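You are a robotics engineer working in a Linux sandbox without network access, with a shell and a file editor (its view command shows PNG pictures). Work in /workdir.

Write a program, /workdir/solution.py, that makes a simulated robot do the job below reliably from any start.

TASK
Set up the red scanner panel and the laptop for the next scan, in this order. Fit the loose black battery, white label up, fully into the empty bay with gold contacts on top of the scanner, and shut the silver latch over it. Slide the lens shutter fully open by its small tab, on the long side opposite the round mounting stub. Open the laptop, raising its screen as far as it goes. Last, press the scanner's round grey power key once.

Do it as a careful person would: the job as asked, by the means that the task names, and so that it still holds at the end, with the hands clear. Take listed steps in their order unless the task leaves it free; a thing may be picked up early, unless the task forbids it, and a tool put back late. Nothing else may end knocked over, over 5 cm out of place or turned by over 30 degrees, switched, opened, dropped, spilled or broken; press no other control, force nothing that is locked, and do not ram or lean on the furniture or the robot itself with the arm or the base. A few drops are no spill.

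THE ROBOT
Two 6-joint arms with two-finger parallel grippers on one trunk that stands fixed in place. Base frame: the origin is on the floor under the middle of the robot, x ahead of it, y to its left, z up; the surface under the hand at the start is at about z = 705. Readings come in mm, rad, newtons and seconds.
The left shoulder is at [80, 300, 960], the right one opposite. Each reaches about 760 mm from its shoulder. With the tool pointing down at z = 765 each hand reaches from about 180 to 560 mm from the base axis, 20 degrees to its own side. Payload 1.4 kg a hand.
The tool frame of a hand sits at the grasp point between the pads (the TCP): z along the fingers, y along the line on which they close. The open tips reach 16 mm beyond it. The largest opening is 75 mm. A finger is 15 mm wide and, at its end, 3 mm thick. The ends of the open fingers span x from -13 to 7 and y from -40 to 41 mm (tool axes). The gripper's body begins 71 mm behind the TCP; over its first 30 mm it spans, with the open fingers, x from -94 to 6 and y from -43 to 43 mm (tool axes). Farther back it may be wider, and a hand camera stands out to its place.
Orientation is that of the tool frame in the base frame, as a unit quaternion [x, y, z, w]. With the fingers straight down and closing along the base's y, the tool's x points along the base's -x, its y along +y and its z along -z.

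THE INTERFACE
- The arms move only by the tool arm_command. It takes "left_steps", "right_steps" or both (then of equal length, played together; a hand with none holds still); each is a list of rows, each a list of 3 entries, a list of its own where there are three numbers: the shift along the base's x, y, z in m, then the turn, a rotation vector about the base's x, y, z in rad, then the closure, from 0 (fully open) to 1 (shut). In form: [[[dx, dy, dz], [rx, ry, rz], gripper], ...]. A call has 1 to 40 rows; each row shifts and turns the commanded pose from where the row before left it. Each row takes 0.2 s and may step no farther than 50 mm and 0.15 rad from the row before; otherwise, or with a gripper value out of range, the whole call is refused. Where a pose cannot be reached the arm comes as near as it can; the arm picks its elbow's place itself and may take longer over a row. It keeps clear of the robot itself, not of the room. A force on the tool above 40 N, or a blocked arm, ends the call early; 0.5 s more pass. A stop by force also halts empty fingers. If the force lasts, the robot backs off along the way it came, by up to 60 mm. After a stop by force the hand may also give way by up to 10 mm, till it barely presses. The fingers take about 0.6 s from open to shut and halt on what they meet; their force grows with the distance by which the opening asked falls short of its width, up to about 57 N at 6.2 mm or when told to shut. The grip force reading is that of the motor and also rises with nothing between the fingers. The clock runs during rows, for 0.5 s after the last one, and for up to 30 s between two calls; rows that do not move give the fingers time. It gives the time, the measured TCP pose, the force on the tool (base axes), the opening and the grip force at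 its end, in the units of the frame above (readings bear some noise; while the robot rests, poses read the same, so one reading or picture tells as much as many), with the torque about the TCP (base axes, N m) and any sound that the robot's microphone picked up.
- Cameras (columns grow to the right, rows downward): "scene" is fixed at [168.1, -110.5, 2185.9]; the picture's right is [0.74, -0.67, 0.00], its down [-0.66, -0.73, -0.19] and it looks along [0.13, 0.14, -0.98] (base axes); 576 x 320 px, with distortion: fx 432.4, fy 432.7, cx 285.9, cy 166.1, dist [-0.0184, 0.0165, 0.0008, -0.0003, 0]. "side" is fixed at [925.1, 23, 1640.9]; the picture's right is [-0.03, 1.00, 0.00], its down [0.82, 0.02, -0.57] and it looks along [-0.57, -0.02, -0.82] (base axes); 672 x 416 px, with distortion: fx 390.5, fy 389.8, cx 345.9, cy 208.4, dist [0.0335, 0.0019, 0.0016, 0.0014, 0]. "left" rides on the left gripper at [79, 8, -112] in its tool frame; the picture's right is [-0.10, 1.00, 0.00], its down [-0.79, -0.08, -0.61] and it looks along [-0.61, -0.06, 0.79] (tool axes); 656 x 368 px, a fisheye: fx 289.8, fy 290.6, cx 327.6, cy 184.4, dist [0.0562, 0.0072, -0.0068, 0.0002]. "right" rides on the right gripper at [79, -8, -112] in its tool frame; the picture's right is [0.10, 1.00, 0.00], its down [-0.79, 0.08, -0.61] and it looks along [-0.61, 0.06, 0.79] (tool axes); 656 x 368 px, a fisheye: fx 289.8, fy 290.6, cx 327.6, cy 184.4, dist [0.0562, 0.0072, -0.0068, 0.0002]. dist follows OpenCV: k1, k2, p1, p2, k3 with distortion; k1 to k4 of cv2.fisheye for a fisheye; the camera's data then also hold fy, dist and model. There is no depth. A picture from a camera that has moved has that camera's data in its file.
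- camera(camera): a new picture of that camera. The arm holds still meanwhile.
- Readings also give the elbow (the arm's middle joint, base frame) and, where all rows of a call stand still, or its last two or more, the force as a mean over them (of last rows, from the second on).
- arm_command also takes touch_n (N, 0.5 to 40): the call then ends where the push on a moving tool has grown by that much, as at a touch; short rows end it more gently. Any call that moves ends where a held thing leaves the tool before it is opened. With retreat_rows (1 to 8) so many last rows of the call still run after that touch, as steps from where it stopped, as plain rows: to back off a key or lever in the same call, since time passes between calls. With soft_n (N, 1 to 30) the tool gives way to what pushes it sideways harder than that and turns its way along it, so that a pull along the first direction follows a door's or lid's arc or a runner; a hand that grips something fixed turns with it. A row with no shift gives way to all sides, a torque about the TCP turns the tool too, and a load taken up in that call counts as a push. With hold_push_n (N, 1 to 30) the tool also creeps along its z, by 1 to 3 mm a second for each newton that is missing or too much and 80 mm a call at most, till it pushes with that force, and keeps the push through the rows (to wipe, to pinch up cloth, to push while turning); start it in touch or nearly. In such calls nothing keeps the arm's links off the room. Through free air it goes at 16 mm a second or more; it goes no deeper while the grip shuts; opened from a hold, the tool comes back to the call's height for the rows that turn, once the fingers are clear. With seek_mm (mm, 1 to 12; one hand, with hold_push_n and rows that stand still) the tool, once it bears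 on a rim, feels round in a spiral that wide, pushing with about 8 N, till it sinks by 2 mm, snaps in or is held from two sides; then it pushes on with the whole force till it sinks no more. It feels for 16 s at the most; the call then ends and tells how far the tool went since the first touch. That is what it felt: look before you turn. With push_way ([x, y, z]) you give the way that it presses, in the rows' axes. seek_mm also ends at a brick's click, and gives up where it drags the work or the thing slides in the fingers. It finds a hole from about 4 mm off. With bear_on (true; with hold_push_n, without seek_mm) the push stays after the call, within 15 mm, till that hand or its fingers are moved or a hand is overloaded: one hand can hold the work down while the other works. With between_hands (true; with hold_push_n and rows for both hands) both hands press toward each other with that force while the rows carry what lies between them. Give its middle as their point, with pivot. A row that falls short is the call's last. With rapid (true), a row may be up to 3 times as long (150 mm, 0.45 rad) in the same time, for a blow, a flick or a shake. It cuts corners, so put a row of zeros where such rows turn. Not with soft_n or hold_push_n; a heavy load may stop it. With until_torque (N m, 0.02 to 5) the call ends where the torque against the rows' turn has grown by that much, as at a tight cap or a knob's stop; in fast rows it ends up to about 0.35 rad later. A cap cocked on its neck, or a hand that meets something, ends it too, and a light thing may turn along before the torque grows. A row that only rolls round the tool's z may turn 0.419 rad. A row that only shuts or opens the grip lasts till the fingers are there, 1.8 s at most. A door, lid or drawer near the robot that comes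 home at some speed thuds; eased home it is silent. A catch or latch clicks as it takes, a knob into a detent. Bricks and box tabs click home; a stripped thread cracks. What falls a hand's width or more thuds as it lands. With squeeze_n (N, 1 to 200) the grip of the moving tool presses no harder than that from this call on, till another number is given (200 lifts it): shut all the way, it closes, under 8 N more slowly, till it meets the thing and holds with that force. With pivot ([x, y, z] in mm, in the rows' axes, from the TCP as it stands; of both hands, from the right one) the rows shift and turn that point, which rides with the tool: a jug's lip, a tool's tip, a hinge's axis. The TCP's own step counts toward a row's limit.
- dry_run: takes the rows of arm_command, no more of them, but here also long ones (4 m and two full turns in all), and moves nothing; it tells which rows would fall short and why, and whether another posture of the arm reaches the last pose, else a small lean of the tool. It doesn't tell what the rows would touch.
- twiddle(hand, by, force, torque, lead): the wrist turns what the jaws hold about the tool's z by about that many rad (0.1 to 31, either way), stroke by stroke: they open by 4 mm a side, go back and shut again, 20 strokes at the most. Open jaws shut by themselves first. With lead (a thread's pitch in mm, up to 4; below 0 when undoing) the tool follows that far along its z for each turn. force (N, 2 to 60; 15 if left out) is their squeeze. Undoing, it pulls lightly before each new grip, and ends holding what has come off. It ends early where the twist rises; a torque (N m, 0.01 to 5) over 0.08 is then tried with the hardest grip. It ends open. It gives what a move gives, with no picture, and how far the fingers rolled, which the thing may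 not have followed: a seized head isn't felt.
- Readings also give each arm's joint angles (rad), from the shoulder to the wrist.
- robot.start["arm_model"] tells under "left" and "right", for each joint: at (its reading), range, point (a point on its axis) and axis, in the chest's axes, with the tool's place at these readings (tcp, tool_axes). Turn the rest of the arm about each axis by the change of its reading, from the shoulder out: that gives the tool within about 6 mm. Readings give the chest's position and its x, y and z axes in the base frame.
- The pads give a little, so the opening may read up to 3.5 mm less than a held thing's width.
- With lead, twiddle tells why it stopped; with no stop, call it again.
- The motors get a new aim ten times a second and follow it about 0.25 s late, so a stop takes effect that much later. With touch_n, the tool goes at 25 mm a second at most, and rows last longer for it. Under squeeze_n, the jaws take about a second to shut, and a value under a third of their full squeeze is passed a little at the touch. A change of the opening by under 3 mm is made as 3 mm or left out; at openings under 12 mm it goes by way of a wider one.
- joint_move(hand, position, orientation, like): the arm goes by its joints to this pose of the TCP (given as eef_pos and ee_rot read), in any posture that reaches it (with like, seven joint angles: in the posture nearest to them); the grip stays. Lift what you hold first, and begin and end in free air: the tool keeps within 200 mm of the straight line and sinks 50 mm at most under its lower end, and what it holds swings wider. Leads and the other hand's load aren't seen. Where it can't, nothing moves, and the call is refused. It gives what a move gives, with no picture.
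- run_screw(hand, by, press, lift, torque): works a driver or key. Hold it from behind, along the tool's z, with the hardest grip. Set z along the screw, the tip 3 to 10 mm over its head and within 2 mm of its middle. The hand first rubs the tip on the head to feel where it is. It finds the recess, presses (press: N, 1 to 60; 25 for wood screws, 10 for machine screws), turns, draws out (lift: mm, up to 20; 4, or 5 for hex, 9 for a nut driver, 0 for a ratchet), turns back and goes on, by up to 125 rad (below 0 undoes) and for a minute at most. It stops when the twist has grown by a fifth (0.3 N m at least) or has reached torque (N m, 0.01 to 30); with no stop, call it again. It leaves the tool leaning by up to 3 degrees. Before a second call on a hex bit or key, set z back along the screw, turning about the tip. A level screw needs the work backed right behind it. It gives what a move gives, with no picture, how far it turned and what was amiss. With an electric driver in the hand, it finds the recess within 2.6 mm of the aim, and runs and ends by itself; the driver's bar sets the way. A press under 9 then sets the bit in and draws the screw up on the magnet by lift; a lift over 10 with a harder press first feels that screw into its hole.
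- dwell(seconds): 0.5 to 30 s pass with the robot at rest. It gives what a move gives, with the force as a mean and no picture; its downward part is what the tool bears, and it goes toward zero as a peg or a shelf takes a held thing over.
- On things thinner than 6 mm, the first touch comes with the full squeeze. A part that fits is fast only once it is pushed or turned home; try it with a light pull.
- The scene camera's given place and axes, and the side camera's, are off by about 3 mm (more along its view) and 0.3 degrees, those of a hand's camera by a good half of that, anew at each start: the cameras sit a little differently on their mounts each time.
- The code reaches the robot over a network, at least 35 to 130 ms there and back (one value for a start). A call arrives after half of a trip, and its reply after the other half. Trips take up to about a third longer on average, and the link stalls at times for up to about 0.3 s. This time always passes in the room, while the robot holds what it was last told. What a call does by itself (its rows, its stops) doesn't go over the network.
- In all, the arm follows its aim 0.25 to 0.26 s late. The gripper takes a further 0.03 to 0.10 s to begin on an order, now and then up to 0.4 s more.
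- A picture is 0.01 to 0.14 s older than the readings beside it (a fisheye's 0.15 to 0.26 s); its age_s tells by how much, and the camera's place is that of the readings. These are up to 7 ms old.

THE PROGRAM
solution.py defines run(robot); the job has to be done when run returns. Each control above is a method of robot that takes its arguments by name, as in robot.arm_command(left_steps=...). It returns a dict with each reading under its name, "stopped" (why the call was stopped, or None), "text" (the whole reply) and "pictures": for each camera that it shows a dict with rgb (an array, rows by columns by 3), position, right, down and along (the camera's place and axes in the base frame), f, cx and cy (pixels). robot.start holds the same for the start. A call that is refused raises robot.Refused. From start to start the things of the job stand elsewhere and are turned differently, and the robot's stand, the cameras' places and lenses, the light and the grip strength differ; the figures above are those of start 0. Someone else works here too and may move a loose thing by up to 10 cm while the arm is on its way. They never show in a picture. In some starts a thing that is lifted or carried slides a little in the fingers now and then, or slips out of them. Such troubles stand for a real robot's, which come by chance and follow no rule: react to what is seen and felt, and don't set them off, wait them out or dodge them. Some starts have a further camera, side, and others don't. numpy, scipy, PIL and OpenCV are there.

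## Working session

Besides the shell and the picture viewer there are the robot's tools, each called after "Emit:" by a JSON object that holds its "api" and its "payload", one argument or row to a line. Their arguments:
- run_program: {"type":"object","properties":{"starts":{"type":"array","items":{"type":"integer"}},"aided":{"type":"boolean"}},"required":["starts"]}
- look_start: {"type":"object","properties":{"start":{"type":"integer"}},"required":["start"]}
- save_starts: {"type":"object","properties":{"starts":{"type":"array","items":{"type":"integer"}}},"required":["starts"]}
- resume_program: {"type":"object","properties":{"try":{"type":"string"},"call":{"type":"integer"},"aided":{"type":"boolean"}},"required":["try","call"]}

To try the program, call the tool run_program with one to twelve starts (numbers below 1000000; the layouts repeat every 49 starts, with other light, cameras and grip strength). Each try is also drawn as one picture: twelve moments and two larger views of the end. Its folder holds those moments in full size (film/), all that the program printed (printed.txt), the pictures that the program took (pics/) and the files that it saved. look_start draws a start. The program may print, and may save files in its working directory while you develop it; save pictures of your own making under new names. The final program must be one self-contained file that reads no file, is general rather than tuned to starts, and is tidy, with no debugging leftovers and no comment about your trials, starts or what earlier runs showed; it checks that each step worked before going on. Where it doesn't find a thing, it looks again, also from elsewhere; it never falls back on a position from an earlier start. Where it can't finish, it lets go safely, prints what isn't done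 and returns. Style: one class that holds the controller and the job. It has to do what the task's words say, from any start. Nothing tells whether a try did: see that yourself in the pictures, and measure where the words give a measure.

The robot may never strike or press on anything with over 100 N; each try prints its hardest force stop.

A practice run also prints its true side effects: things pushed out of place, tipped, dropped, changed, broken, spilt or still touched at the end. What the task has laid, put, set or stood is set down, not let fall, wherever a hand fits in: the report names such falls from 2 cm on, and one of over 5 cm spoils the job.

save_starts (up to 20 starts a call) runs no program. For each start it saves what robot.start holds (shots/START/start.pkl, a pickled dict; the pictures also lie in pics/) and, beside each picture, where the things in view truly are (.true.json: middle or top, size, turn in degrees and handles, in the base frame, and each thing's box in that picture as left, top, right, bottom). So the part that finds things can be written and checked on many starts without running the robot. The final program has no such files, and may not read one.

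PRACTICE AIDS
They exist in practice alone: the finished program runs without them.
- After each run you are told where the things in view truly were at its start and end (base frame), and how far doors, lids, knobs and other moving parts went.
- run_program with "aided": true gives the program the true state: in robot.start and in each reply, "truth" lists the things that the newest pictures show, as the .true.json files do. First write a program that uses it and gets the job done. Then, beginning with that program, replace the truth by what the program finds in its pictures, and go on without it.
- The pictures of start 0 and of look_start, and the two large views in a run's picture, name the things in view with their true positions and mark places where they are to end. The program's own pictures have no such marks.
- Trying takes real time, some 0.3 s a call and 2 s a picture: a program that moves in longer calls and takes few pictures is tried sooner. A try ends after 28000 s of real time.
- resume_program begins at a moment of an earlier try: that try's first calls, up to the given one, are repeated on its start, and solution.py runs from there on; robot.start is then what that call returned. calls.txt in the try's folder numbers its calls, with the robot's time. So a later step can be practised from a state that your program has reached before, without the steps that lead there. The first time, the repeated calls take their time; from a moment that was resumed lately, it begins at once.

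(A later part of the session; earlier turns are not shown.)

Emit:
{"api": "run_program", "payload": {
  "starts": [399,407,408,415,420,427,433,434,435,436,437,393]
}}

```text
start 399: the program ran to its end; ended at 288 s after 207 calls; force stops 0; side effects: none; picture: runs/056_start399/film.png
truly, at the start (base frame, mm): red scanner panel middle [321.0, -169.0, 755.0], turned -9.0 degrees; battery latch middle [318.0, -115.0, 811.0], turned to 90.0 degrees (shut 0.0, open 90.0); lens shutter middle [443.0, -203.0, 742.0], slid to 0.0 (shut 0.0, open 34.0); laptop lid middle [687.0, 140.0, 815.0], turned to 30.0 degrees (shut 0.0, open 110.0); scanner power key middle [262.0, -283.0, 775.0], slid to -0.0 (shut 0.0, open 2.0); scanner scan key middle [268.0, -243.0, 775.0], slid to -0.0 (shut 0.0, open 2.0); battery pack middle [250.0, 200.0, 720.0], turned -90.0 degrees; laptop space key middle [648.0, 196.0, 738.0], slid to -0.0 (shut 0.0, open 2.0); laptop middle [664.0, 168.0, 725.0], turned -87.0 degrees; laptop escape key middle [738.0, 316.0, 738.0], slid to -0.0 (shut 0.0, open 2.0); laptop enter key middle [692.0, 60.0, 738.0], slid to -0.0 (shut 0.0, open 2.0); laptop cord middle [566.0, 431.0, 540.0]
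truly, at the end (base frame, mm): red scanner panel middle [321.0, -169.0, 755.0], turned -9.0 degrees; battery latch middle [291.0, -78.0, 811.0], turned to 0.0 degrees (shut 0.0, open 90.0); lens shutter middle [448.0, -169.0, 742.0], slid to 34.0 (shut 0.0, open 34.0); laptop lid middle [873.0, 162.0, 848.0], turned to 130.0 degrees (shut 0.0, open 110.0); scanner power key middle [262.0, -283.0, 775.0], slid to -0.0 (shut 0.0, open 2.0); scanner scan key middle [268.0, -243.0, 775.0], slid to -0.0 (shut 0.0, open 2.0)
truly, parts that move: battery latch turns from 0 (shut) to 90 (open) degrees: 90 at the start, -0 to 90 on the way, 0 at the end; lens shutter slides from 0 (shut) to 34 (open) mm: 0 at the start, 0 to 34 on the way, 34 at the end; laptop lid turns from 0 (shut) to 110 (open) degrees: 30 at the start, 30 to 130 on the way, 130 at the end; scanner power key slides from 0 (shut) to 2 (open) mm: -0 at the start, -0 to 1.5 on the way, -0 at the end; scanner scan key slides from 0 (shut) to 2 (open) mm: -0 at the start, -0 to -0 on the way, -0 at the end; laptop space key slides from 0 (shut) to 2 (open) mm: -0 at the start, -0 to -0 on the way, -0 at the end; laptop escape key slides from 0 (shut) to 2 (open) mm: -0 at the start, -0 to -0 on the way, -0 at the end; laptop enter key slides from 0 (shut) to 2 (open) mm: -0 at the start, -0 to -0 on the way, -0 at the end

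start 407: the program ran to its end; ended at 424 s after 312 calls; force stops 2, the hardest at 40 N; side effects: none; picture: runs/056_start407/film.png
truly, at the start (base frame, mm): red scanner panel middle [286.0, -70.0, 755.0], turned -21.0 degrees; battery latch middle [294.0, -16.0, 811.0], turned to 90.0 degrees (shut 0.0, open 90.0); lens shutter middle [399.0, -127.0, 742.0], slid to 0.0 (shut 0.0, open 34.0); laptop lid middle [737.0, 140.0, 815.0], turned to 30.0 degrees (shut 0.0, open 110.0); scanner power key middle [206.0, -170.0, 775.0], slid to -0.0 (shut 0.0, open 2.0); battery pack middle [300.0, 200.0, 720.0], turned -90.0 degrees; scanner scan key middle [220.0, -132.0, 775.0], slid to -0.0 (shut 0.0, open 2.0); laptop space key middle [698.0, 196.0, 738.0], slid to -0.0 (shut 0.0, open 2.0); laptop middle [714.0, 168.0, 725.0], turned -87.0 degrees; laptop escape key middle [788.0, 316.0, 738.0], slid to -0.0 (shut 0.0, open 2.0); laptop cord middle [616.0, 431.0, 540.0]; laptop enter key middle [742.0, 60.0, 738.0], slid to -0.0 (shut 0.0, open 2.0)
truly, at the end (base frame, mm): red scanner panel middle [286.0, -70.0, 755.0], turned -21.0 degrees; battery latch middle [275.0, 26.0, 811.0], turned to 0.0 degrees (shut 0.0, open 90.0); lens shutter middle [411.0, -95.0, 742.0], slid to 34.0 (shut 0.0, open 34.0); laptop lid middle [944.0, 155.0, 848.0], turned to 130.0 degrees (shut 0.0, open 110.0); scanner power key middle [206.0, -170.0, 775.0], slid to -0.0 (shut 0.0, open 2.0); scanner scan key middle [220.0, -132.0, 775.0], slid to -0.0 (shut 0.0, open 2.0)
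truly, parts that move: battery latch turns from 0 (shut) to 90 (open) degrees: 90 at the start, -0 to 90 on the way, 0 at the end; lens shutter slides from 0 (shut) to 34 (open) mm: 0 at the start, 0 to 34 on the way, 34 at the end; laptop lid turns from 0 (shut) to 110 (open) degrees: 30 at the start, 30 to 130 on the way, 130 at the end; scanner power key slides from 0 (shut) to 2 (open) mm: -0 at the start, -0 to 1.5 on the way, -0 at the end; scanner scan key slides from 0 (shut) to 2 (open) mm: -0 at the start, -0 to -0 on the way, -0 at the end; laptop space key slides from 0 (shut) to 2 (open) mm: -0 at the start, -0 to -0 on the way, -0 at the end; laptop escape key slides from 0 (shut) to 2 (open) mm: -0 at the start, -0 to -0 on the way, -0 at the end; laptop enter key slides from 0 (shut) to 2 (open) mm: -0 at the start, -0 to -0 on the way, -0 at the end

start 408: the program ran to its end; ended at 322 s after 229 calls; force stops 5, the hardest at 40 N; side effects: none; picture: runs/056_start408/film.png
truly, at the start (base frame, mm): red scanner panel middle [355.0, -22.0, 755.0], turned 110.0 degrees; battery latch middle [310.0, -51.0, 811.0], turned to 90.0 degrees (shut 0.0, open 90.0); lens shutter middle [325.0, 101.0, 742.0], slid to 0.0 (shut 0.0, open 34.0); laptop lid middle [737.0, 140.0, 815.0], turned to 30.0 degrees (shut 0.0, open 110.0); scanner power key middle [483.0, -18.0, 775.0], slid to -0.0 (shut 0.0, open 2.0); battery pack middle [300.0, 200.0, 720.0], turned -90.0 degrees; scanner scan key middle [445.0, -31.0, 775.0], slid to -0.0 (shut 0.0, open 2.0); laptop space key middle [698.0, 196.0, 738.0], slid to -0.0 (shut 0.0, open 2.0); laptop middle [714.0, 168.0, 725.0], turned -87.0 degrees; laptop escape key middle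 [788.0, 316.0, 738.0], slid to -0.0 (shut 0.0, open 2.0); laptop cord middle [616.0, 431.0, 540.0]; laptop enter key middle [742.0, 60.0, 738.0], slid to -0.0 (shut 0.0, open 2.0)
truly, at the end (base frame, mm): red scanner panel middle [355.0, -22.0, 755.0], turned 110.0 degrees; battery latch middle [290.0, -92.0, 811.0], turned to 0.0 degrees (shut 0.0, open 90.0); lens shutter middle [293.0, 89.0, 742.0], slid to 34.0 (shut 0.0, open 34.0); laptop lid middle [922.0, 180.0, 848.0], turned to 130.0 degrees (shut 0.0, open 110.0); scanner power key middle [483.0, -18.0, 775.0], slid to -0.0 (shut 0.0, open 2.0)
truly, parts that move: battery latch turns from 0 (shut) to 90 (open) degrees: 90 at the start, -0 to 90 on the way, 0 at the end; lens shutter slides from 0 (shut) to 34 (open) mm: 0 at the start, 0 to 34 on the way, 34 at the end; laptop lid turns from 0 (shut) to 110 (open) degrees: 30 at the start, 29.1 to 130 on the way, 130 at the end; scanner power key slides from 0 (shut) to 2 (open) mm: -0 at the start, -0 to 1.5 on the way, -0 at the end; scanner scan key slides from 0 (shut) to 2 (open) mm: -0 at the start, -0 to -0 on the way, -0 at the end; laptop space key slides from 0 (shut) to 2 (open) mm: -0 at the start, -0 to -0 on the way, -0 at the end; laptop escape key slides from 0 (shut) to 2 (open) mm: -0 at the start, -0 to -0 on the way, -0 at the end; laptop enter key slides from 0 (shut) to 2 (open) mm: -0 at the start, -0 to -0 on the way, -0 at the end

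start 415: the program ran to its end; ended at 352 s after 247 calls; force stops 3, the hardest at 40 N; side effects: none; picture: runs/056_start415/film.png
truly, at the start (base frame, mm): red scanner panel middle [328.0, -100.0, 755.0], turned -34.0 degrees; battery latch middle [347.0, -49.0, 811.0], turned to 90.0 degrees (shut 0.0, open 90.0); lens shutter middle [426.0, -180.0, 742.0], slid to 0.0 (shut 0.0, open 34.0); laptop lid middle [737.0, 140.0, 815.0], turned to 30.0 degrees (shut 0.0, open 110.0); scanner power key middle [228.0, -179.0, 775.0], slid to -0.0 (shut 0.0, open 2.0); battery pack middle [300.0, 200.0, 720.0], turned -90.0 degrees; scanner scan key middle [250.0, -146.0, 775.0], slid to -0.0 (shut 0.0, open 2.0); laptop space key middle [698.0, 196.0, 738.0], slid to -0.0 (shut 0.0, open 2.0); laptop middle [714.0, 168.0, 725.0], turned -87.0 degrees; laptop cord middle [616.0, 431.0, 540.0]
truly, at the end (base frame, mm): red scanner panel middle [328.0, -100.0, 755.0], turned -34.0 degrees; battery latch middle [338.0, -4.0, 811.0], turned to 0.0 degrees (shut 0.0, open 90.0); lens shutter middle [445.0, -152.0, 742.0], slid to 34.0 (shut 0.0, open 34.0); laptop lid middle [949.0, 155.0, 848.0], turned to 130.0 degrees (shut 0.0, open 110.0); scanner power key middle [228.0, -179.0, 775.0], slid to -0.0 (shut 0.0, open 2.0); scanner scan key middle [250.0, -146.0, 775.0], slid to -0.0 (shut 0.0, open 2.0)
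truly, parts that move: battery latch turns from 0 (shut) to 90 (open) degrees: 90 at the start, -0 to 90 on the way, 0 at the end; lens shutter slides from 0 (shut) to 34 (open) mm: 0 at the start, 0 to 34 on the way, 34 at the end; laptop lid turns from 0 (shut) to 110 (open) degrees: 30 at the start, 29.9 to 130 on the way, 130 at the end; scanner power key slides from 0 (shut) to 2 (open) mm: -0 at the start, -0 to 1.5 on the way, -0 at the end; scanner scan key slides from 0 (shut) to 2 (open) mm: -0 at the start, -0 to -0 on the way, -0 at the end; laptop space key slides from 0 (shut) to 2 (open) mm: -0 at the start, -0 to -0 on the way, -0 at the end; laptop enter key slides from 0 (shut) to 2 (open) mm: -0 at the start, -0 to -0 on the way, -0 at the end; laptop power key slides from 0 (shut) to 2 (open) mm: -0 at the start, -0 to -0 on the way, -0 at the end

start 420: the program ran to its end; ended at 340 s after 235 calls; force stops 4, the hardest at 40 N; side effects: none; picture: runs/056_start420/film.png
truly, at the start (base frame, mm): red scanner panel middle [312.0, -233.0, 755.0], turned -5.0 degrees; battery latch middle [305.0, -180.0, 811.0], turned to 90.0 degrees (shut 0.0, open 90.0); lens shutter middle [435.0, -258.0, 742.0], slid to 0.0 (shut 0.0, open 34.0); laptop lid middle [737.0, 90.0, 815.0], turned to 30.0 degrees (shut 0.0, open 110.0); scanner power key middle [261.0, -351.0, 775.0], slid to -0.0 (shut 0.0, open 2.0); scanner scan key middle [264.0, -311.0, 775.0], slid to -0.0 (shut 0.0, open 2.0); battery pack middle [300.0, 150.0, 720.0], turned -90.0 degrees; laptop space key middle [698.0, 146.0, 738.0], slid to -0.0 (shut 0.0, open 2.0); laptop middle [714.0, 118.0, 725.0], turned -87.0 degrees; laptop cord middle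 [616.0, 381.0, 540.0]; laptop escape key middle [788.0, 266.0, 738.0], slid to -0.0 (shut 0.0, open 2.0)
truly, at the end (base frame, mm): red scanner panel middle [312.0, -233.0, 755.0], turned -5.0 degrees; battery latch middle [275.0, -144.0, 811.0], turned to 0.0 degrees (shut 0.0, open 90.0); lens shutter middle [439.0, -225.0, 742.0], slid to 34.0 (shut 0.0, open 34.0); laptop lid middle [933.0, 77.0, 848.0], turned to 130.0 degrees (shut 0.0, open 110.0); scanner power key middle [261.0, -351.0, 775.0], slid to -0.0 (shut 0.0, open 2.0); scanner scan key middle [264.0, -311.0, 775.0], slid to -0.0 (shut 0.0, open 2.0); battery pack middle [277.0, -124.0, 789.0], turned -5.0 degrees
truly, parts that move: battery latch turns from 0 (shut) to 90 (open) degrees: 90 at the start, -0 to 90 on the way, 0 at the end; lens shutter slides from 0 (shut) to 34 (open) mm: 0 at the start, 0 to 34 on the way, 34 at the end; laptop lid turns from 0 (shut) to 110 (open) degrees: 30 at the start, 28.4 to 130 on the way, 130 at the end; scanner power key slides from 0 (shut) to 2 (open) mm: -0 at the start, -0 to 1.5 on the way, -0 at the end; scanner scan key slides from 0 (shut) to 2 (open) mm: -0 at the start, -0 to -0 on the way, -0 at the end; laptop space key slides from 0 (shut) to 2 (open) mm: -0 at the start, -0 to -0 on the way, -0 at the end; laptop escape key slides from 0 (shut) to 2 (open) mm: -0 at the start, -0 to -0 on the way, -0 at the end; laptop enter key slides from 0 (shut) to 2 (open) mm: -0 at the start, -0 to -0 on the way, -0 at the end

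start 427: the program ran to its end; ended at 367 s after 267 calls; force stops 6, the hardest at 40 N; side effects: none; picture: runs/056_start427/film.png
truly, at the start (base frame, mm): red scanner panel middle [301.0, -31.0, 755.0], turned -15.0 degrees; battery latch middle [303.0, 23.0, 811.0], turned to 90.0 degrees (shut 0.0, open 90.0); lens shutter middle [418.0, -77.0, 742.0], slid to 0.0 (shut 0.0, open 34.0); laptop lid middle [737.0, 140.0, 815.0], turned to 30.0 degrees (shut 0.0, open 110.0); scanner power key middle [230.0, -138.0, 775.0], slid to -0.0 (shut 0.0, open 2.0); battery pack middle [300.0, 200.0, 720.0], turned -90.0 degrees; scanner scan key middle [241.0, -100.0, 775.0], slid to -0.0 (shut 0.0, open 2.0); laptop space key middle [698.0, 196.0, 738.0], slid to -0.0 (shut 0.0, open 2.0); laptop middle [714.0, 168.0, 725.0], turned -87.0 degrees; laptop escape key middle [788.0, 316.0, 738.0], slid to -0.0 (shut 0.0, open 2.0); laptop cord middle [616.0, 431.0, 540.0]; laptop enter key middle [742.0, 60.0, 738.0], slid to -0.0 (shut 0.0, open 2.0)
truly, at the end (base frame, mm): red scanner panel middle [301.0, -31.0, 755.0], turned -15.0 degrees; battery latch middle [280.0, 62.0, 811.0], turned to 0.0 degrees (shut 0.0, open 90.0); lens shutter middle [427.0, -44.0, 742.0], slid to 34.0 (shut 0.0, open 34.0); laptop lid middle [948.0, 164.0, 848.0], turned to 130.0 degrees (shut 0.0, open 110.0); scanner power key middle [230.0, -138.0, 775.0], slid to -0.0 (shut 0.0, open 2.0)
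truly, parts that move: battery latch turns from 0 (shut) to 90 (open) degrees: 90 at the start, -0 to 90 on the way, 0 at the end; lens shutter slides from 0 (shut) to 34 (open) mm: 0 at the start, 0 to 34 on the way, 34 at the end; laptop lid turns from 0 (shut) to 110 (open) degrees: 30 at the start, 29.7 to 130 on the way, 130 at the end; scanner power key slides from 0 (shut) to 2 (open) mm: -0 at the start, -0 to 1.3 on the way, -0 at the end; scanner scan key slides from 0 (shut) to 2 (open) mm: -0 at the start, -0 to -0 on the way, -0 at the end; laptop space key slides from 0 (shut) to 2 (open) mm: -0 at the start, -0 to -0 on the way, -0 at the end; laptop escape key slides from 0 (shut) to 2 (open) mm: -0 at the start, -0 to -0 on the way, -0 at the end; laptop enter key slides from 0 (shut) to 2 (open) mm: -0 at the start, -0 to -0 on the way, -0 at the end

start 433: the program ran to its end; ended at 289 s after 206 calls; force stops 0; side effects: none; picture: runs/056_start433/film.png
truly, at the start (base frame, mm): red scanner panel middle [308.0, -55.0, 755.0], turned -4.0 degrees; battery latch middle [300.0, -1.0, 811.0], turned to 90.0 degrees (shut 0.0, open 90.0); lens shutter middle [432.0, -78.0, 742.0], slid to 0.0 (shut 0.0, open 34.0); laptop lid middle [687.0, 140.0, 815.0], turned to 30.0 degrees (shut 0.0, open 110.0); scanner power key middle [259.0, -173.0, 775.0], slid to -0.0 (shut 0.0, open 2.0); scanner scan key middle [262.0, -133.0, 775.0], slid to -0.0 (shut 0.0, open 2.0); battery pack middle [250.0, 200.0, 720.0], turned -90.0 degrees; laptop space key middle [648.0, 196.0, 738.0], slid to -0.0 (shut 0.0, open 2.0); laptop middle [664.0, 168.0, 725.0], turned -87.0 degrees; laptop escape key middle [738.0, 316.0, 738.0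], slid to -0.0 (shut 0.0, open 2.0); laptop enter key middle [692.0, 60.0, 738.0], slid to -0.0 (shut 0.0, open 2.0); laptop cord middle [566.0, 431.0, 540.0]
truly, at the end (base frame, mm): red scanner panel middle [308.0, -55.0, 755.0], turned -4.0 degrees; battery latch middle [270.0, 33.0, 811.0], turned to 0.0 degrees (shut 0.0, open 90.0); lens shutter middle [434.0, -44.0, 742.0], slid to 34.0 (shut 0.0, open 34.0); laptop lid middle [874.0, 162.0, 848.0], turned to 130.0 degrees (shut 0.0, open 110.0); scanner power key middle [259.0, -173.0, 775.0], slid to -0.0 (shut 0.0, open 2.0)
truly, parts that move: battery latch turns from 0 (shut) to 90 (open) degrees: 90 at the start, -0 to 90 on the way, 0 at the end; lens shutter slides from 0 (shut) to 34 (open) mm: 0 at the start, 0 to 34 on the way, 34 at the end; laptop lid turns from 0 (shut) to 110 (open) degrees: 30 at the start, 30 to 130 on the way, 130 at the end; scanner power key slides from 0 (shut) to 2 (open) mm: -0 at the start, -0 to 1.5 on the way, -0 at the end; scanner scan key slides from 0 (shut) to 2 (open) mm: -0 at the start, -0 to -0 on the way, -0 at the end; laptop space key slides from 0 (shut) to 2 (open) mm: -0 at the start, -0 to -0 on the way, -0 at the end; laptop escape key slides from 0 (shut) to 2 (open) mm: -0 at the start, -0 to -0 on the way, -0 at the end; laptop enter key slides from 0 (shut) to 2 (open) mm: -0 at the start, -0 to -0 on the way, -0 at the end

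start 434: the program ran to its end; ended at 322 s after 229 calls; force stops 2, the hardest at 40 N; side effects: none; picture: runs/056_start434/film.png
truly, at the start (base frame, mm): red scanner panel middle [304.0, -135.0, 755.0], turned -5.0 degrees; battery latch middle [296.0, -82.0, 811.0], turned to 90.0 degrees (shut 0.0, open 90.0); lens shutter middle [428.0, -160.0, 742.0], slid to 0.0 (shut 0.0, open 34.0); laptop lid middle [737.0, 90.0, 815.0], turned to 30.0 degrees (shut 0.0, open 110.0); scanner power key middle [253.0, -253.0, 775.0], slid to -0.0 (shut 0.0, open 2.0); scanner scan key middle [257.0, -213.0, 775.0], slid to -0.0 (shut 0.0, open 2.0); battery pack middle [300.0, 150.0, 720.0], turned -90.0 degrees; laptop space key middle [698.0, 146.0, 738.0], slid to -0.0 (shut 0.0, open 2.0); laptop middle [714.0, 118.0, 725.0], turned -87.0 degrees; laptop cord middle [616.0, 381.0, 540.0]; laptop escape key middle [788.0, 266.0, 738.0], slid to -0.0 (shut 0.0, open 2.0)
truly, at the end (base frame, mm): red scanner panel middle [304.0, -135.0, 755.0], turned -5.0 degrees; battery latch middle [267.0, -47.0, 811.0], turned to 0.0 degrees (shut 0.0, open 90.0); lens shutter middle [431.0, -126.0, 742.0], slid to 34.0 (shut 0.0, open 34.0); laptop lid middle [945.0, 108.0, 848.0], turned to 130.0 degrees (shut 0.0, open 110.0); scanner power key middle [253.0, -253.0, 775.0], slid to -0.0 (shut 0.0, open 2.0); scanner scan key middle [257.0, -213.0, 775.0], slid to -0.0 (shut 0.0, open 2.0)
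truly, parts that move: battery latch turns from 0 (shut) to 90 (open) degrees: 90 at the start, -0 to 90 on the way, 0 at the end; lens shutter slides from 0 (shut) to 34 (open) mm: 0 at the start, 0 to 34 on the way, 34 at the end; laptop lid turns from 0 (shut) to 110 (open) degrees: 30 at the start, 29.3 to 130 on the way, 130 at the end; scanner power key slides from 0 (shut) to 2 (open) mm: -0 at the start, -0 to 1.5 on the way, -0 at the end; scanner scan key slides from 0 (shut) to 2 (open) mm: -0 at the start, -0 to -0 on the way, -0 at the end; laptop space key slides from 0 (shut) to 2 (open) mm: -0 at the start, -0 to -0 on the way, -0 at the end; laptop escape key slides from 0 (shut) to 2 (open) mm: -0 at the start, -0 to -0 on the way, -0 at the end; laptop enter key slides from 0 (shut) to 2 (open) mm: -0 at the start, -0 to -0 on the way, -0 at the end

start 435: the program ran to its end; ended at 278 s after 190 calls; force stops 0; side effects: none; picture: runs/056_start435/film.png
truly, at the start (base frame, mm): red scanner panel middle [293.0, -74.0, 755.0], turned -24.0 degrees; battery latch middle [304.0, -21.0, 811.0], turned to 90.0 degrees (shut 0.0, open 90.0); lens shutter middle [402.0, -138.0, 742.0], slid to 0.0 (shut 0.0, open 34.0); laptop lid middle [687.0, 140.0, 815.0], turned to 30.0 degrees (shut 0.0, open 110.0); scanner power key middle [207.0, -169.0, 775.0], slid to -0.0 (shut 0.0, open 2.0); battery pack middle [250.0, 200.0, 720.0], turned -90.0 degrees; scanner scan key middle [223.0, -132.0, 775.0], slid to -0.0 (shut 0.0, open 2.0); laptop space key middle [648.0, 196.0, 738.0], slid to -0.0 (shut 0.0, open 2.0); laptop middle [664.0, 168.0, 725.0], turned -87.0 degrees; laptop escape key middle [738.0, 316.0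, 738.0], slid to -0.0 (shut 0.0, open 2.0); laptop enter key middle [692.0, 60.0, 738.0], slid to -0.0 (shut 0.0, open 2.0); laptop cord middle [566.0, 431.0, 540.0]
truly, at the end (base frame, mm): red scanner panel middle [293.0, -74.0, 755.0], turned -24.0 degrees; battery latch middle [288.0, 22.0, 811.0], turned to 0.0 degrees (shut 0.0, open 90.0); lens shutter middle [416.0, -107.0, 742.0], slid to 34.0 (shut 0.0, open 34.0); laptop lid middle [870.0, 163.0, 848.0], turned to 130.0 degrees (shut 0.0, open 110.0); scanner power key middle [207.0, -169.0, 775.0], slid to -0.0 (shut 0.0, open 2.0); scanner scan key middle [223.0, -132.0, 775.0], slid to -0.0 (shut 0.0, open 2.0)
truly, parts that move: battery latch turns from 0 (shut) to 90 (open) degrees: 90 at the start, -0 to 90 on the way, 0 at the end; lens shutter slides from 0 (shut) to 34 (open) mm: 0 at the start, 0 to 34 on the way, 34 at the end; laptop lid turns from 0 (shut) to 110 (open) degrees: 30 at the start, 30 to 130 on the way, 130 at the end; scanner power key slides from 0 (shut) to 2 (open) mm: -0 at the start, -0 to 1.5 on the way, -0 at the end; scanner scan key slides from 0 (shut) to 2 (open) mm: -0 at the start, -0 to -0 on the way, -0 at the end; laptop space key slides from 0 (shut) to 2 (open) mm: -0 at the start, -0 to -0 on the way, -0 at the end; laptop escape key slides from 0 (shut) to 2 (open) mm: -0 at the start, -0 to -0 on the way, -0 at the end; laptop enter key slides from 0 (shut) to 2 (open) mm: -0 at the start, -0 to -0 on the way, -0 at the end

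start 436: the program ran to its end; ended at 357 s after 258 calls; force stops 3, the hardest at 40 N; side effects: none; picture: runs/056_start436/film.png
truly, at the start (base frame, mm): red scanner panel middle [325.0, -85.0, 755.0], turned -24.0 degrees; battery latch middle [335.0, -32.0, 811.0], turned to 90.0 degrees (shut 0.0, open 90.0); lens shutter middle [435.0, -148.0, 742.0], slid to 0.0 (shut 0.0, open 34.0); laptop lid middle [737.0, 90.0, 815.0], turned to 30.0 degrees (shut 0.0, open 110.0); scanner power key middle [240.0, -181.0, 775.0], slid to -0.0 (shut 0.0, open 2.0); scanner scan key middle [256.0, -145.0, 775.0], slid to -0.0 (shut 0.0, open 2.0); battery pack middle [300.0, 150.0, 720.0], turned -90.0 degrees; laptop space key middle [698.0, 146.0, 738.0], slid to -0.0 (shut 0.0, open 2.0); laptop middle [714.0, 118.0, 725.0], turned -87.0 degrees; laptop cord middle [616.0, 381.0, 540.0]; laptop escape key middle [788.0, 266.0, 738.0], slid to -0.0 (shut 0.0, open 2.0)
truly, at the end (base frame, mm): red scanner panel middle [325.0, -85.0, 755.0], turned -24.0 degrees; battery latch middle [318.0, 10.0, 811.0], turned to 0.0 degrees (shut 0.0, open 90.0); lens shutter middle [448.0, -116.0, 742.0], slid to 34.0 (shut 0.0, open 34.0); laptop lid middle [942.0, 116.0, 848.0], turned to 130.0 degrees (shut 0.0, open 110.0); scanner power key middle [240.0, -181.0, 775.0], slid to -0.0 (shut 0.0, open 2.0); scanner scan key middle [256.0, -145.0, 775.0], slid to -0.0 (shut 0.0, open 2.0)
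truly, parts that move: battery latch turns from 0 (shut) to 90 (open) degrees: 90 at the start, -0 to 90 on the way, 0 at the end; lens shutter slides from 0 (shut) to 34 (open) mm: 0 at the start, 0 to 34 on the way, 34 at the end; laptop lid turns from 0 (shut) to 110 (open) degrees: 30 at the start, 29.8 to 130 on the way, 130 at the end; scanner power key slides from 0 (shut) to 2 (open) mm: -0 at the start, -0 to 1.5 on the way, -0 at the end; scanner scan key slides from 0 (shut) to 2 (open) mm: -0 at the start, -0 to -0 on the way, -0 at the end; laptop space key slides from 0 (shut) to 2 (open) mm: -0 at the start, -0 to -0 on the way, -0 at the end; laptop escape key slides from 0 (shut) to 2 (open) mm: -0 at the start, -0 to -0 on the way, -0 at the end; laptop enter key slides from 0 (shut) to 2 (open) mm: -0 at the start, -0 to -0 on the way, -0 at the end

start 437: the program ran to its end; ended at 352 s after 233 calls; force stops 4, the hardest at 40 N; side effects: none; picture: runs/056_start437/film.png
truly, at the start (base frame, mm): red scanner panel middle [330.0, -34.0, 755.0], turned -78.0 degrees; battery latch middle [379.0, -12.0, 811.0], turned to 90.0 degrees (shut 0.0, open 90.0); lens shutter middle [342.0, -160.0, 742.0], slid to 0.0 (shut 0.0, open 34.0); laptop lid middle [737.0, 240.0, 815.0], turned to 30.0 degrees (shut 0.0, open 110.0); scanner power key middle [203.0, -20.0, 775.0], slid to -0.0 (shut 0.0, open 2.0); battery pack middle [300.0, 300.0, 720.0], turned -90.0 degrees; laptop space key middle [698.0, 296.0, 738.0], slid to -0.0 (shut 0.0, open 2.0); scanner scan key middle [242.0, -12.0, 775.0], slid to -0.0 (shut 0.0, open 2.0); laptop middle [714.0, 268.0, 725.0], turned -87.0 degrees; laptop enter key middle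 [742.0, 160.0, 738.0], slid to -0.0 (shut 0.0, open 2.0); laptop escape key middle [788.0, 416.0, 738.0], slid to -0.0 (shut 0.0, open 2.0)
truly, at the end (base frame, mm): red scanner panel middle [330.0, -34.0, 755.0], turned -78.0 degrees; battery latch middle [404.0, 27.0, 811.0], turned to 0.0 degrees (shut 0.0, open 90.0); lens shutter middle [376.0, -153.0, 742.0], slid to 34.0 (shut 0.0, open 34.0); laptop lid middle [937.0, 263.0, 848.0], turned to 130.0 degrees (shut 0.0, open 110.0); scanner power key middle [203.0, -20.0, 775.0], slid to -0.0 (shut 0.0, open 2.0)
truly, parts that move: battery latch turns from 0 (shut) to 90 (open) degrees: 90 at the start, -0 to 90 on the way, 0 at the end; lens shutter slides from 0 (shut) to 34 (open) mm: 0 at the start, 0 to 34 on the way, 34 at the end; laptop lid turns from 0 (shut) to 110 (open) degrees: 30 at the start, 30 to 130 on the way, 130 at the end; scanner power key slides from 0 (shut) to 2 (open) mm: -0 at the start, -0 to 1.5 on the way, -0 at the end; laptop space key slides from 0 (shut) to 2 (open) mm: -0 at the start, -0 to -0 on the way, -0 at the end; scanner scan key slides from 0 (shut) to 2 (open) mm: -0 at the start, -0 to -0 on the way, -0 at the end; laptop enter key slides from 0 (shut) to 2 (open) mm: -0 at the start, -0 to -0 on the way, -0 at the end; laptop escape key slides from 0 (shut) to 2 (open) mm: -0 at the start, -0 to -0 on the way, -0 at the end

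start 393: the program ran to its end; ended at 464 s after 346 calls; force stops 1, the hardest at 40 N; side effects: none; picture: runs/056_start393/film.png
truly, at the start (base frame, mm): red scanner panel middle [310.0, -102.0, 755.0], turned 108.0 degrees; battery latch middle [264.0, -130.0, 811.0], turned to 90.0 degrees (shut 0.0, open 90.0); lens shutter middle [283.0, 21.0, 742.0], slid to 0.0 (shut 0.0, open 34.0); laptop lid middle [737.0, 140.0, 815.0], turned to 30.0 degrees (shut 0.0, open 110.0); scanner power key middle [438.0, -101.0, 775.0], slid to -0.0 (shut 0.0, open 2.0); battery pack middle [300.0, 200.0, 720.0], turned -90.0 degrees; scanner scan key middle [401.0, -114.0, 775.0], slid to -0.0 (shut 0.0, open 2.0); laptop space key middle [698.0, 196.0, 738.0], slid to -0.0 (shut 0.0, open 2.0); laptop middle [714.0, 168.0, 725.0], turned -87.0 degrees; laptop escape key middle [788.0, 316.0, 738.0], slid to -0.0 (shut 0.0, open 2.0); laptop cord middle [616.0, 431.0, 540.0]; laptop plug middle [660.0, 402.0, 550.0], turned 180.0 degrees; laptop enter key middle [742.0, 60.0, 738.0], slid to -0.0 (shut 0.0, open 2.0)
truly, at the end (base frame, mm): red scanner panel middle [310.0, -102.0, 755.0], turned 108.0 degrees; battery latch middle [244.0, -171.0, 811.0], turned to 0.0 degrees (shut 0.0, open 90.0); lens shutter middle [251.0, 11.0, 742.0], slid to 34.0 (shut 0.0, open 34.0); laptop lid middle [941.0, 164.0, 848.0], turned to 130.0 degrees (shut 0.0, open 110.0); battery pack middle [224.0, -177.0, 789.0], turned 109.0 degrees
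truly, parts that move: battery latch turns from 0 (shut) to 90 (open) degrees: 90 at the start, 0 to 90 on the way, 0 at the end; lens shutter slides from 0 (shut) to 34 (open) mm: 0 at the start, 0 to 34 on the way, 34 at the end; laptop lid turns from 0 (shut) to 110 (open) degrees: 30 at the start, 29.6 to 130 on the way, 130 at the end; scanner power key slides from 0 (shut) to 2 (open) mm: -0 at the start, -0 to 1.5 on the way, -0 at the end; scanner scan key slides from 0 (shut) to 2 (open) mm: -0 at the start, -0 to -0 on the way, -0 at the end; laptop space key slides from 0 (shut) to 2 (open) mm: -0 at the start, -0 to -0 on the way, -0 at the end; laptop escape key slides from 0 (shut) to 2 (open) mm: -0 at the start, -0 to -0 on the way, -0 at the end; laptop enter key slides from 0 (shut) to 2 (open) mm: -0 at the start, -0 to -0 on the way, -0 at the end
```

```bash
cd /workdir; cat tools/lg; tools/lg $(ls -d runs/056_* | xargs -n1 basename) 2>&1 | cut -c1-260 | head -170
```

```text
#!/bin/bash
# short log of runs: lg 019_start3 ...
for r in "$@"; do /workdir/tools/pr $r 400 | grep -v "^push\|  see .*True$\|in bay\|^key\|^       laptop\|detect scene .* True\|HEARD\|^DONE find\|scan lid True\|^lid by\|^set down" | sed 's/stopped in row [0-9]* ([a-z]* hand): //; s/the force on the tool passed its limit at/F/; s/ (the readings.*//; s/; the commanded.*//; s/\.\([] ]\)/\1/g; s/  */ /g; s/hold \(\[ *[^ ]* [^ ]*\)[^]]*\]/\1]/; s/battery at.*//' | cut -c1-${W:-130} | awk '{if ($0 ~ /^(DONE|latch|shutter|pick|display| !!| see| detect| scan)/) printf "%s; ", $0; else printf "\n%s; ", $0} END {print ""}'; done

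/workdir/runs/056_start393;  see 6 left ('scanner',) 0.00 0 False; pick label left pitch -10 [ 0 0 29] ; pick label right pitch 0 [ 0 0 28] ; 
Mishap: the battery does not go into the bay;  see 29 side ('laptop',) 0.76 13 False; pick label right pitch 0 [ 0 0 28] ; DONE fit the battery t184; latch 92 t216; DONE shut the latch t216;  !! right 232.1 None right hand out of reach, approached as far as th
lid 30.8 laptop [710.4 168.9 705.5 0 0 -87.7] t251; 
drag laptop left [-180 -217] load [ 0 -14.8 5.9] to [ 5.6 -44.5 0 0 0 14.3] t251;  see 47 left ('screen',) 0.00 0 False;  see 50 side ('laptop',) 0.00 0 False; 
dragged [ 0 -44.1 -0.4 0 0 12.9]; from home [ 0 -44.1 -0.4 0 0 12.9] t301; 
stroke left [ 30 104] [-124 -242 -6.9 -64 -23.2 12.1] t301;  see 52 side ('laptop',) 0.00 0 False; 
lid 104.1 laptop [661.6 166.9 704.4 0 -0 -75.3] t353; 
stroke left [104 133] [-186 -110 -4 -0.9 -5.1 -1.3] t353; 
lid 129.6 laptop [665.4 170.9 704.5 0 -0 -76.6] t383; 
drag laptop left [-169.5 -299.9] load [ 4.1 16.5 0 ] to [12.5 37.4 0 0 0 -9.1] t383;  !! left 412.8 F 40 N; 
dragged [ 5.3 40.6 -0 0 0 -9 ]; from home [-8.6 1.6 -1.2 0 0 2.1] t426; DONE open the laptop t426; display 72 [-0 -0 0] t448; display 71 [-0 -0 -0] t450; display 69 [0.1 0.11 0.23] t460; DONE press the power key t460; 
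All is done.; 

/workdir/runs/056_start399;  see 6 left ('scanner',) 0.00 0 False; pick label left pitch -10 [ 0 10 29] ; pick label right pitch 0 [ 0 0 28] ; DONE fit the battery t83; latch 90 t120; DONE shut the latch t120; shutter 35.0 t146; DONE open the shutter t146;  se
lid 30.3 laptop [664.4 165 705.1 -0 0 -87.6] t151; 
drag laptop left [-180 -218.1] load [ 7 -12.2 5.6] to [ 12.5 -18.6 0 0 0 7.9] t151;  see 29 left ('screen',) 0.00 0 False;  see 32 side ('laptop',) 0.75 9 False; 
dragged [ 7.2 -21.9 0.1 -0 0 6.9]; from home [ 7.2 -21.9 0.1 -0 0 6.9] t189; 
stroke left [31 99] [ -62 -242 -7.2 -62.8 -28.8 14.8] t189;  see 34 side ('laptop',) 0.92 11 False; 
lid 98.9 laptop [639.8 156.2 705.2 -0 0 -80.8] t236; 
stroke left [ 99 133] [-186 -110 -4.6 -6.1 -10.5 -2.2] t236; 
lid 128.7 laptop [643.4 160.6 705.3 -0 0 -82.1] t266; DONE open the laptop t266; display 69 [0.13 0.16 0.26] t284; DONE press the power key t284; 
All is done.; 

/workdir/runs/056_start407;  see 6 left ('scanner',) 0.00 0 False; pick label left pitch -30 [ 0 0 28] ; 
Mishap: the battery does not go into the bay;  see 24 side ('laptop',) 0.00 0 False; pick label right pitch 0 [ 0 0 28] ; 
Mishap: the battery slipped out of the fingers;  see 32 side ('laptop',) 0.00 0 False; pick label right pitch 0 [ 0 0 28] ; DONE fit the battery t168; latch 90 t198; DONE shut the latch t198; shutter 36.0 t226; DONE open the shutter t226;  see 49 side ('laptop
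lid 30.4 laptop [705.1 176.2 705.5 -0 -0 -87.2] t232; 
drag laptop left [-180 -217.7] load [ 7 -12.2 5.6] to [ 24.3 -32.1 0 0 0 14.2] t232;  see 50 left ('screen',) 0.00 0 False;  see 53 side ('laptop',) 1.00 13 False; 
dragged [ 16.3 -39.3 0.3 0 0 12.4]; from home [ 16.3 -39.3 0.3 0 0 12.4] t280; 
stroke left [ 30 104] [-124 -242 -6.9 -63.6 -23.2 12 ] t280;  see 55 side ('laptop',) 1.00 13 False; 
lid 99.0 laptop [666.5 156.7 704.6 -0 -0 -76.5] t328; 
stroke left [ 99 133] [-186 -110 -4.3 -6 -6.3 -1.3] t328; 
lid 128.7 laptop [665.9 156.5 704.3 -0 -0 -76.4] t353; 
drag laptop left [-117.9 -298.3] load [-3.9 15.5 0 ] to [ -6 40 0 0 0 -11] t353;  !! left 371.1 F 40 N;  !! left 380.8 F 40 N; 
dragged [-7.4 37.9 0.1 0 -0 -9.3]; from home [ 1.3 1 -1.2 0 -0 1.5] t402; DONE open the laptop t402; display 72 [0.11 0.12 0.22] t419; DONE press the power key t419; 
All is done.; 

/workdir/runs/056_start408;  see 6 left ('scanner',) 0.00 0 False; pick label left pitch 0 [ 0 0 28] ; DONE fit the battery t51; latch 92 t87; DONE shut the latch t87; shutter 35.0 t112; DONE open the shutter t112; 
lid 30.0 laptop [724.5 163.7 704.8 -0 0 -87.4] t116; 
drag laptop left [-180 -218.7] load [ 0 -14.8 5.9] to [ 6.9 -49.4 0 0 0 15.9] t116;  see 24 left ('screen',) 0.00 0 False; 
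dragged [ 2.3 -51.5 -0 -0 0 14.5]; from home [ 2.3 -51.5 -0 -0 0 14.5] t160; 
stroke left [ 29 103] [-124 -242 -6.8 -64.9 -21.3 11.3] t160;  see 29 side ('laptop',) 1.00 14 False; 
lid 100.1 laptop [669.4 160 704.7 -0 0 -73.7] t212; 
stroke left [100 133] [-186 -110 -4 -4.9 -3.6 -0.8] t212; 
lid 128.5 laptop [672.1 163.5 704.7 -0 -0 -74.8] t243; 
drag laptop left [-174.5 -299.4] load [ 4.1 16.5 0 ] to [ 15.2 43.4 0 0 0 -10.6] t243;  !! left 259.9 F 40 N;  !! left 271.4 F 40 N;  !! left 283.6 F 40 N;  !! left 292.9 F 40 N;  !! left 297.7 F 40 N; 
dragged [ 2.2 30 -0.1 -0 -0 -6.1]; from home [ -9.5 -16.6 -0.3 -0 -0 6.3] t303; DONE open the laptop t303; display 72 [0.11 0.13 0.25] t317; DONE press the power key t317; 
All is done.; 

/workdir/runs/056_start415;  see 6 left ('scanner',) 0.00 0 False; pick label left pitch -10 [ 0 0 29] ; DONE fit the battery t60; latch 90 t96; DONE shut the latch t96; shutter 34.5 t137; DONE open the shutter t137;  see 26 side ('laptop',) 0.00 0 False; 
lid 30.4 laptop [708.8 173.3 704.9 0 0 -87 ] t143; 
drag laptop left [-180 -217.8] load [ 3.7 -13.7 5.7] to [ 15.4 -37.9 0 0 0 14.3] t143;  see 27 left ('screen',) 0.00 0 False;  see 30 side ('laptop',) 0.00 0 False; 
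dragged [ 6.9 -45.8 0.5 0 0 12.8]; from home [ 6.9 -45.8 0.5 0 0 12.8] t192; 
stroke left [30 99] [ -62 -242 -6.9 -63.7 -22.7 11.7] t192;  see 32 side ('laptop',) 0.00 0 False; 
lid 97.1 laptop [657.8 160.2 705 0 0 -74.5] t241; 
stroke left [ 97 133] [-186 -110 -4.2 -7.9 -4.4 -0.9] t241; 
lid 129.1 laptop [661.4 164.2 705 0 0 -75.9] t271; 
drag laptop left [-169.5 -299.9] load [ 0 15.2 0 ] to [ 4.6 41.5 0 0 0 -12.7] t271;  !! left 291.5 F 40 N;  !! left 298.0 F 40 N;  !! left 308.7 F 40 N; 
dragged [ -0.7 48.9 0.3 0 -0 -11.4]; from home [-6.2 5.2 0.3 0 -0 -0.2] t330; DONE open the laptop t330; display 72 [0.13 0.15 0.3 ] t348; DONE press the power key t348; 
All is done.; 

/workdir/runs/056_start420;  see 6 left ('scanner',) 0.00 0 False; pick label right pitch 10 [ 0 0 29] ;  see 9 right ('scanner',) 0.75 9 False;  see 10 right ('scanner',) 0.77 10 False; DONE fit the battery t54; latch 90 t89; DONE shut the latch t89; shutter 
lid 30.2 laptop [714.6 114.1 705.3 0 -0 -87.6] t125; 
drag laptop left [ 180 -218.3] load [ -3.7 -13.7 5.7] to [-25.2 -53.3 0 0 0 -20.6] t125;  see 25 left ('screen',) 0.00 0 False; 
dragged [-22.8 -57.1 -0.2 -0 -0 -18.7]; from home [-22.8 -57.1 -0.2 -0 -0 -18.7] t186; 
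stroke right [ 29 108] [ 186 -242 -6 5.2 96.7 149.6] t186; 
lid 108.1 laptop [ 667.1 135.4 704.6 0 0 -106.3] t237; 
stroke right [108 133] [ 186 -110 -4.8 -18.9 -9.3 144.1] t237; 
lid 129.2 laptop [ 667.7 134.2 704.6 0 0 -105.9] t261; 
drag laptop right [ 122.1 -299.5] load [ 3.9 15.5 0 ] to [ 5.9 63.1 0 0 0 17.3] t261;  see 39 right ('screen',) 1.00 22 False;  !! right 292.0 F 40 N;  !! right 298.0 F 40 N;  !! right 303.1 F 40 N;  !! right 307.6 F 40 N; 
dragged [ 9.5 53.2 0.1 -0 0 13.4]; from home [ 3.8 -8.8 -0.7 -0 0 -4.9] t320; DONE open the laptop t320; display 68 [0.12 0.14 0.22] t336; DONE press the power key t336; 
All is done.; 

/workdir/runs/056_start427;  see 6 left ('scanner',) 0.00 0 False; pick label left pitch -20 [ 0 0 29] ; DONE fit the battery t70; latch 90 t102; DONE shut the latch t102; shutter 34.0 t144; DONE open the shutter t144;  see 28 side ('laptop',) 1.00 8 False; 
lid 30.6 laptop [719.6 165.6 705.2 -0 -0 -87.6] t150; 
drag laptop left [-180 -217.3] load [ 0 -14.8 5.9] to [ 6.9 -49.4 0 0 0 15.9] t150;  see 29 left ('screen',) 0.00 0 False;  see 32 side ('laptop',) 1.00 9 False; 
dragged [ 1.7 -52.4 0.1 0 0 14.7]; from home [ 1.7 -52.4 0.1 0 0 14.7] t204; 
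stroke left [ 30 104] [-124 -242 -6.8 -64.3 -21.4 11.2] t204;  see 34 side ('laptop',) 0.89 8 False; 
lid 102.9 laptop [662.1 162.2 705.1 -0 -0 -74 ] t251; 
stroke left [103 133] [-186 -110 -3.9 -2.1 -3.9 -1 ] t251; 
lid 129.6 laptop [664.4 165.4 705.1 -0 -0 -75 ] t279; 
drag laptop left [-169.5 -300.6] load [ 0 15.2 0 ] to [ 5.8 46.6 0 0 0 -14.3] t279;  see 43 left ('screen',) 0.76 25 False;  !! left 298.7 F 40 N;  !! left 309.8 F 40 N;  !! left 319.6 F 40 N;  !! left 330.6 F 40 N;  !! left 341.7 F 40 N; 
dragged [ -1.5 55.1 0.1 -0 -0 -13 ]; from home [-18 4.8 -0 0 0 -0.4] t347; DONE open the laptop t347;  !! left 359.3 F 40 N; display 72 [0.11 0.12 0.25] t362; DONE press the power key t362; 
All is done.; 

/workdir/runs/056_start433;  see 6 left ('scanner',) 0.57 12 False; pick label left pitch -20 [ 0 0 29] ; pick label right pitch 0 [ 0 0 28] ; DONE fit the battery t97; latch 90 t128; DONE shut the latch t128; shutter 36.5 t152; DONE open the shutter t152; 
lid 30.4 laptop [664.4 173.6 705.2 0 -0 -87.1] t158; 
drag laptop left [-180 -217.7] load [ 7 -12.2 5.6] to [ 12.5 -18.6 0 0 0 7.9] t158;  see 29 left ('screen',) 0.00 0 False;  see 32 side ('laptop',) 0.00 0 False; 
dragged [ 8.7 -21.1 -0.1 -0 0 6.7]; from home [ 8.7 -21.1 -0.1 -0 0 6.7] t194; 
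stroke left [31 99] [ -62 -242 -7.1 -62.9 -28.4 14.6] t194;  see 34 side ('laptop',) 0.00 0 False; 
lid 98.3 laptop [641.2 162.3 704 0 -0 -80.5] t239; 
stroke left [ 98 133] [-186 -110 -4.6 -6.7 -10.3 -2.1] t239; 
lid 129.0 laptop [646.4 167.5 703.6 0 -0 -82.3] t270; DONE open the laptop t270; display 71 [0.14 0.16 0.35] t286; DONE press the power key t286; 
All is done.; 

/workdir/runs/056_start434;  see 6 left ('scanner',) 0.00 0 False; pick label right pitch 10 [ 0 0 29] ;  see 9 right ('label',) 0.83 30 False; DONE fit the battery t57; latch 90 t87; DONE shut the latch t87; shutter 35.5 t113; DONE open the shutter t113; 
lid 30.2 laptop [720.5 120.8 705.1 -0 -0 -87.3] t118; 
drag laptop left [-180 -218.3] load [ 3.7 -13.7 5.7] to [ 17.7 -41.8 0 0 0 15.9] t118;  see 25 left ('screen',) 0.00 0 False;  see 28 side ('laptop',) 0.09 1 False; 
dragged [ 10.7 -47.3 -0.1 -0 0 14.1]; from home [ 10.7 -47.3 -0.1 -0 0 14.1] t179; 
stroke left [ 30 108] [-186 -242 -6.8 -64.2 -21.7 11.3] t179;  see 30 side ('laptop',) 0.00 0 False; 
lid 106.1 laptop [671 111.4 705.4 -0 -0 -75 ] t230; 
stroke left [106 133] [-186 -88 -4 1.1 -4.8 -1.3] t230; 
lid 129.3 laptop [675.9 117.4 705.4 -0 -0 -76.9] t252; 
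drag laptop left [-169.5 -299.9] load [ 0 15.2 0 ] to [ 3.5 36.4 0 0 0 -11.1] t252;  !! left 278.8 F 40 N;  !! left 286.5 F 40 N; 
dragged [-1.3 41.7 0.5 -0 0 -9.8]; from home [-9.3 1.7 0.7 -0 0 0.5] t298; DONE open the laptop t298; display 66 [0.12 0.15 0.26] t318; DONE press the power key t318; 
All is done.; 

/workdir/runs/056_start435; pick label left pitch -20 [ 0 0 29] ; DONE fit the battery t53; latch 88 t90; DONE shut the latch t90; shutter 33.5 t134; DONE open the shutter t134;  see 24 side ('laptop',) 1.00 17 False; 
lid 30.8 laptop [666 157.2 705.2 -0 0 -87.9] t140; 
drag laptop left [-180 -216.8] load [ 7 -12.2 5.6] to [ 12.5 -18.6 0 0 0 7.9] t140;  see 25 left ('screen',) 0.00 0 False;  see 28 side ('laptop',) 1.00 17 False; 
dragged [ 8.8 -19.7 -0.4 0 -0 6.9]; from home [ 8.8 -19.7 -0.4 0 -0 6.9] t179; 
stroke left [ 31 104] [-124 -242 -7.2 -62.6 -29.1 14.9] t179;  see 30 side ('laptop',) 1.00 17 False; 
lid 103.8 laptop [643.2 149 704.4 0 0 -80.9] t229; 
stroke left [104 133] [-186 -110 -4.5 -1.2 -10.6 -2.7] t229; 
lid 129.4 laptop [645 151.3 704.4 -0 0 -81.5] t254; DONE open the laptop t254; display 72 [0.13 0.14 0.34] t274; DONE press the power key t274; 
All is done.; 

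/workdir/runs/056_start436;  see 6 left ('scanner',) 0.00 0 False; pick label left pitch -10 [ 0 0 29] ; DONE fit the battery t66; latch 90 t104; DONE shut the latch t104; shutter 35.0 t144; DONE open the shutter t144;  see 28 side ('laptop',) 0.00 0 False; 
lid 30.6 laptop [722.4 119 705.1 -0 -0 -87.2] t149; 
drag laptop left [-180 -217.3] load [ 0 -14.8 5.9] to [ 6.9 -49.4 0 0 0 15.9] t149;  see 29 left ('screen',) 0.00 0 False;  see 32 side ('laptop',) 0.79 11 False; 
dragged [ 2.5 -52.1 0.3 -0 -0 14.4]; from home [ 2.5 -52.1 0.3 -0 -0 14.4] t200; 
stroke left [ 30 108] [-186 -242 -6.8 -64.4 -21.3 11.2] t200;  see 34 side ('laptop',) 0.00 0 False; 
lid 104.8 laptop [666.8 116 705.3 -0 -0 -74.2] t251; 
stroke left [105 133] [-186 -110 -3.9 -0.2 -4 -1.1] t251; 
lid 128.6 laptop [669.2 119.7 705.4 -0 -0 -75.4] t276; 
drag laptop left [-174.5 -300] load [ 4.1 16.5 0 ] to [ 15.2 43.4 0 0 0 -10.6] t276;  !! left 293.4 F 40 N;  !! left 307.8 F 40 N;  !! left 319.7 F 40 N; 
dragged [ 4.2 46.3 0.1 0 0 -10 ]; from home [-11.1 -1.1 0.2 0 0 1.9] t338; DONE open the laptop t338; display 72 [0.14 0.16 0.31] t354; DONE press the power key t354; 
All is done.; 

/workdir/runs/056_start437;  see 6 left ('scanner',) 0.00 0 False; pick label left pitch 0 [ 0 0 28] ; DONE fit the battery t48; latch 90 t82; DONE shut the latch t82; shutter 34.0 t121; DONE open the shutter t121; 
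lid 30.6 laptop [722.3 268.3 705.2 0 0 -87.5] t126; 
drag laptop left [-180 -217.4] load [ 7 -12.2 5.6] to [ 34.1 -41.3 0 0 0 19 ] t126;  see 25 left ('screen',) 0.00 0 False; 
dragged [ 27.3 -51.2 -0 -0 -0 17 ]; from home [ 27.3 -51.2 -0 -0 -0 17 ] t185; 
stroke left [31 99] [ -62 -242 -6.7 -63.5 -19.2 9.8] t185; 
lid 98.6 laptop [663.6 237.3 704.4 -0 -0 -70.5] t231; 
stroke left [ 99 133] [-186 -110 -5.4 -29.2 -9.7 -173.3] t231;  !! left 250.9 the arm was blocked (hand on something outside);  !! left 256.0 the arm was blocked (hand on something outside);  !! left 261.2 the arm was blocked (hand on something outside);  !! l
lid 129.1 laptop [667.1 242.7 704.2 -0 -0 -71.9] t272; 
drag laptop left [-117.5 -299.9] load [-3.9 15.5 0 ] to [ -6.3 51.5 0 0 0 -14.1] t272;  !! left 288.0 F 40 N;  !! left 299.0 F 40 N;  !! left 309.3 F 40 N;  !! left 317.4 F 40 N; 
dragged [-13.3 50.4 -0.6 -0 0 -12.3]; from home [-6.9 -3.9 -1.7 -0 -0 3.2] t332; DONE open the laptop t332;  see 44 left ('scanner',) 0.61 19 False; display 72 [0.12 0.13 0.33] t347; DONE press the power key t347; 
All is done.; 
```

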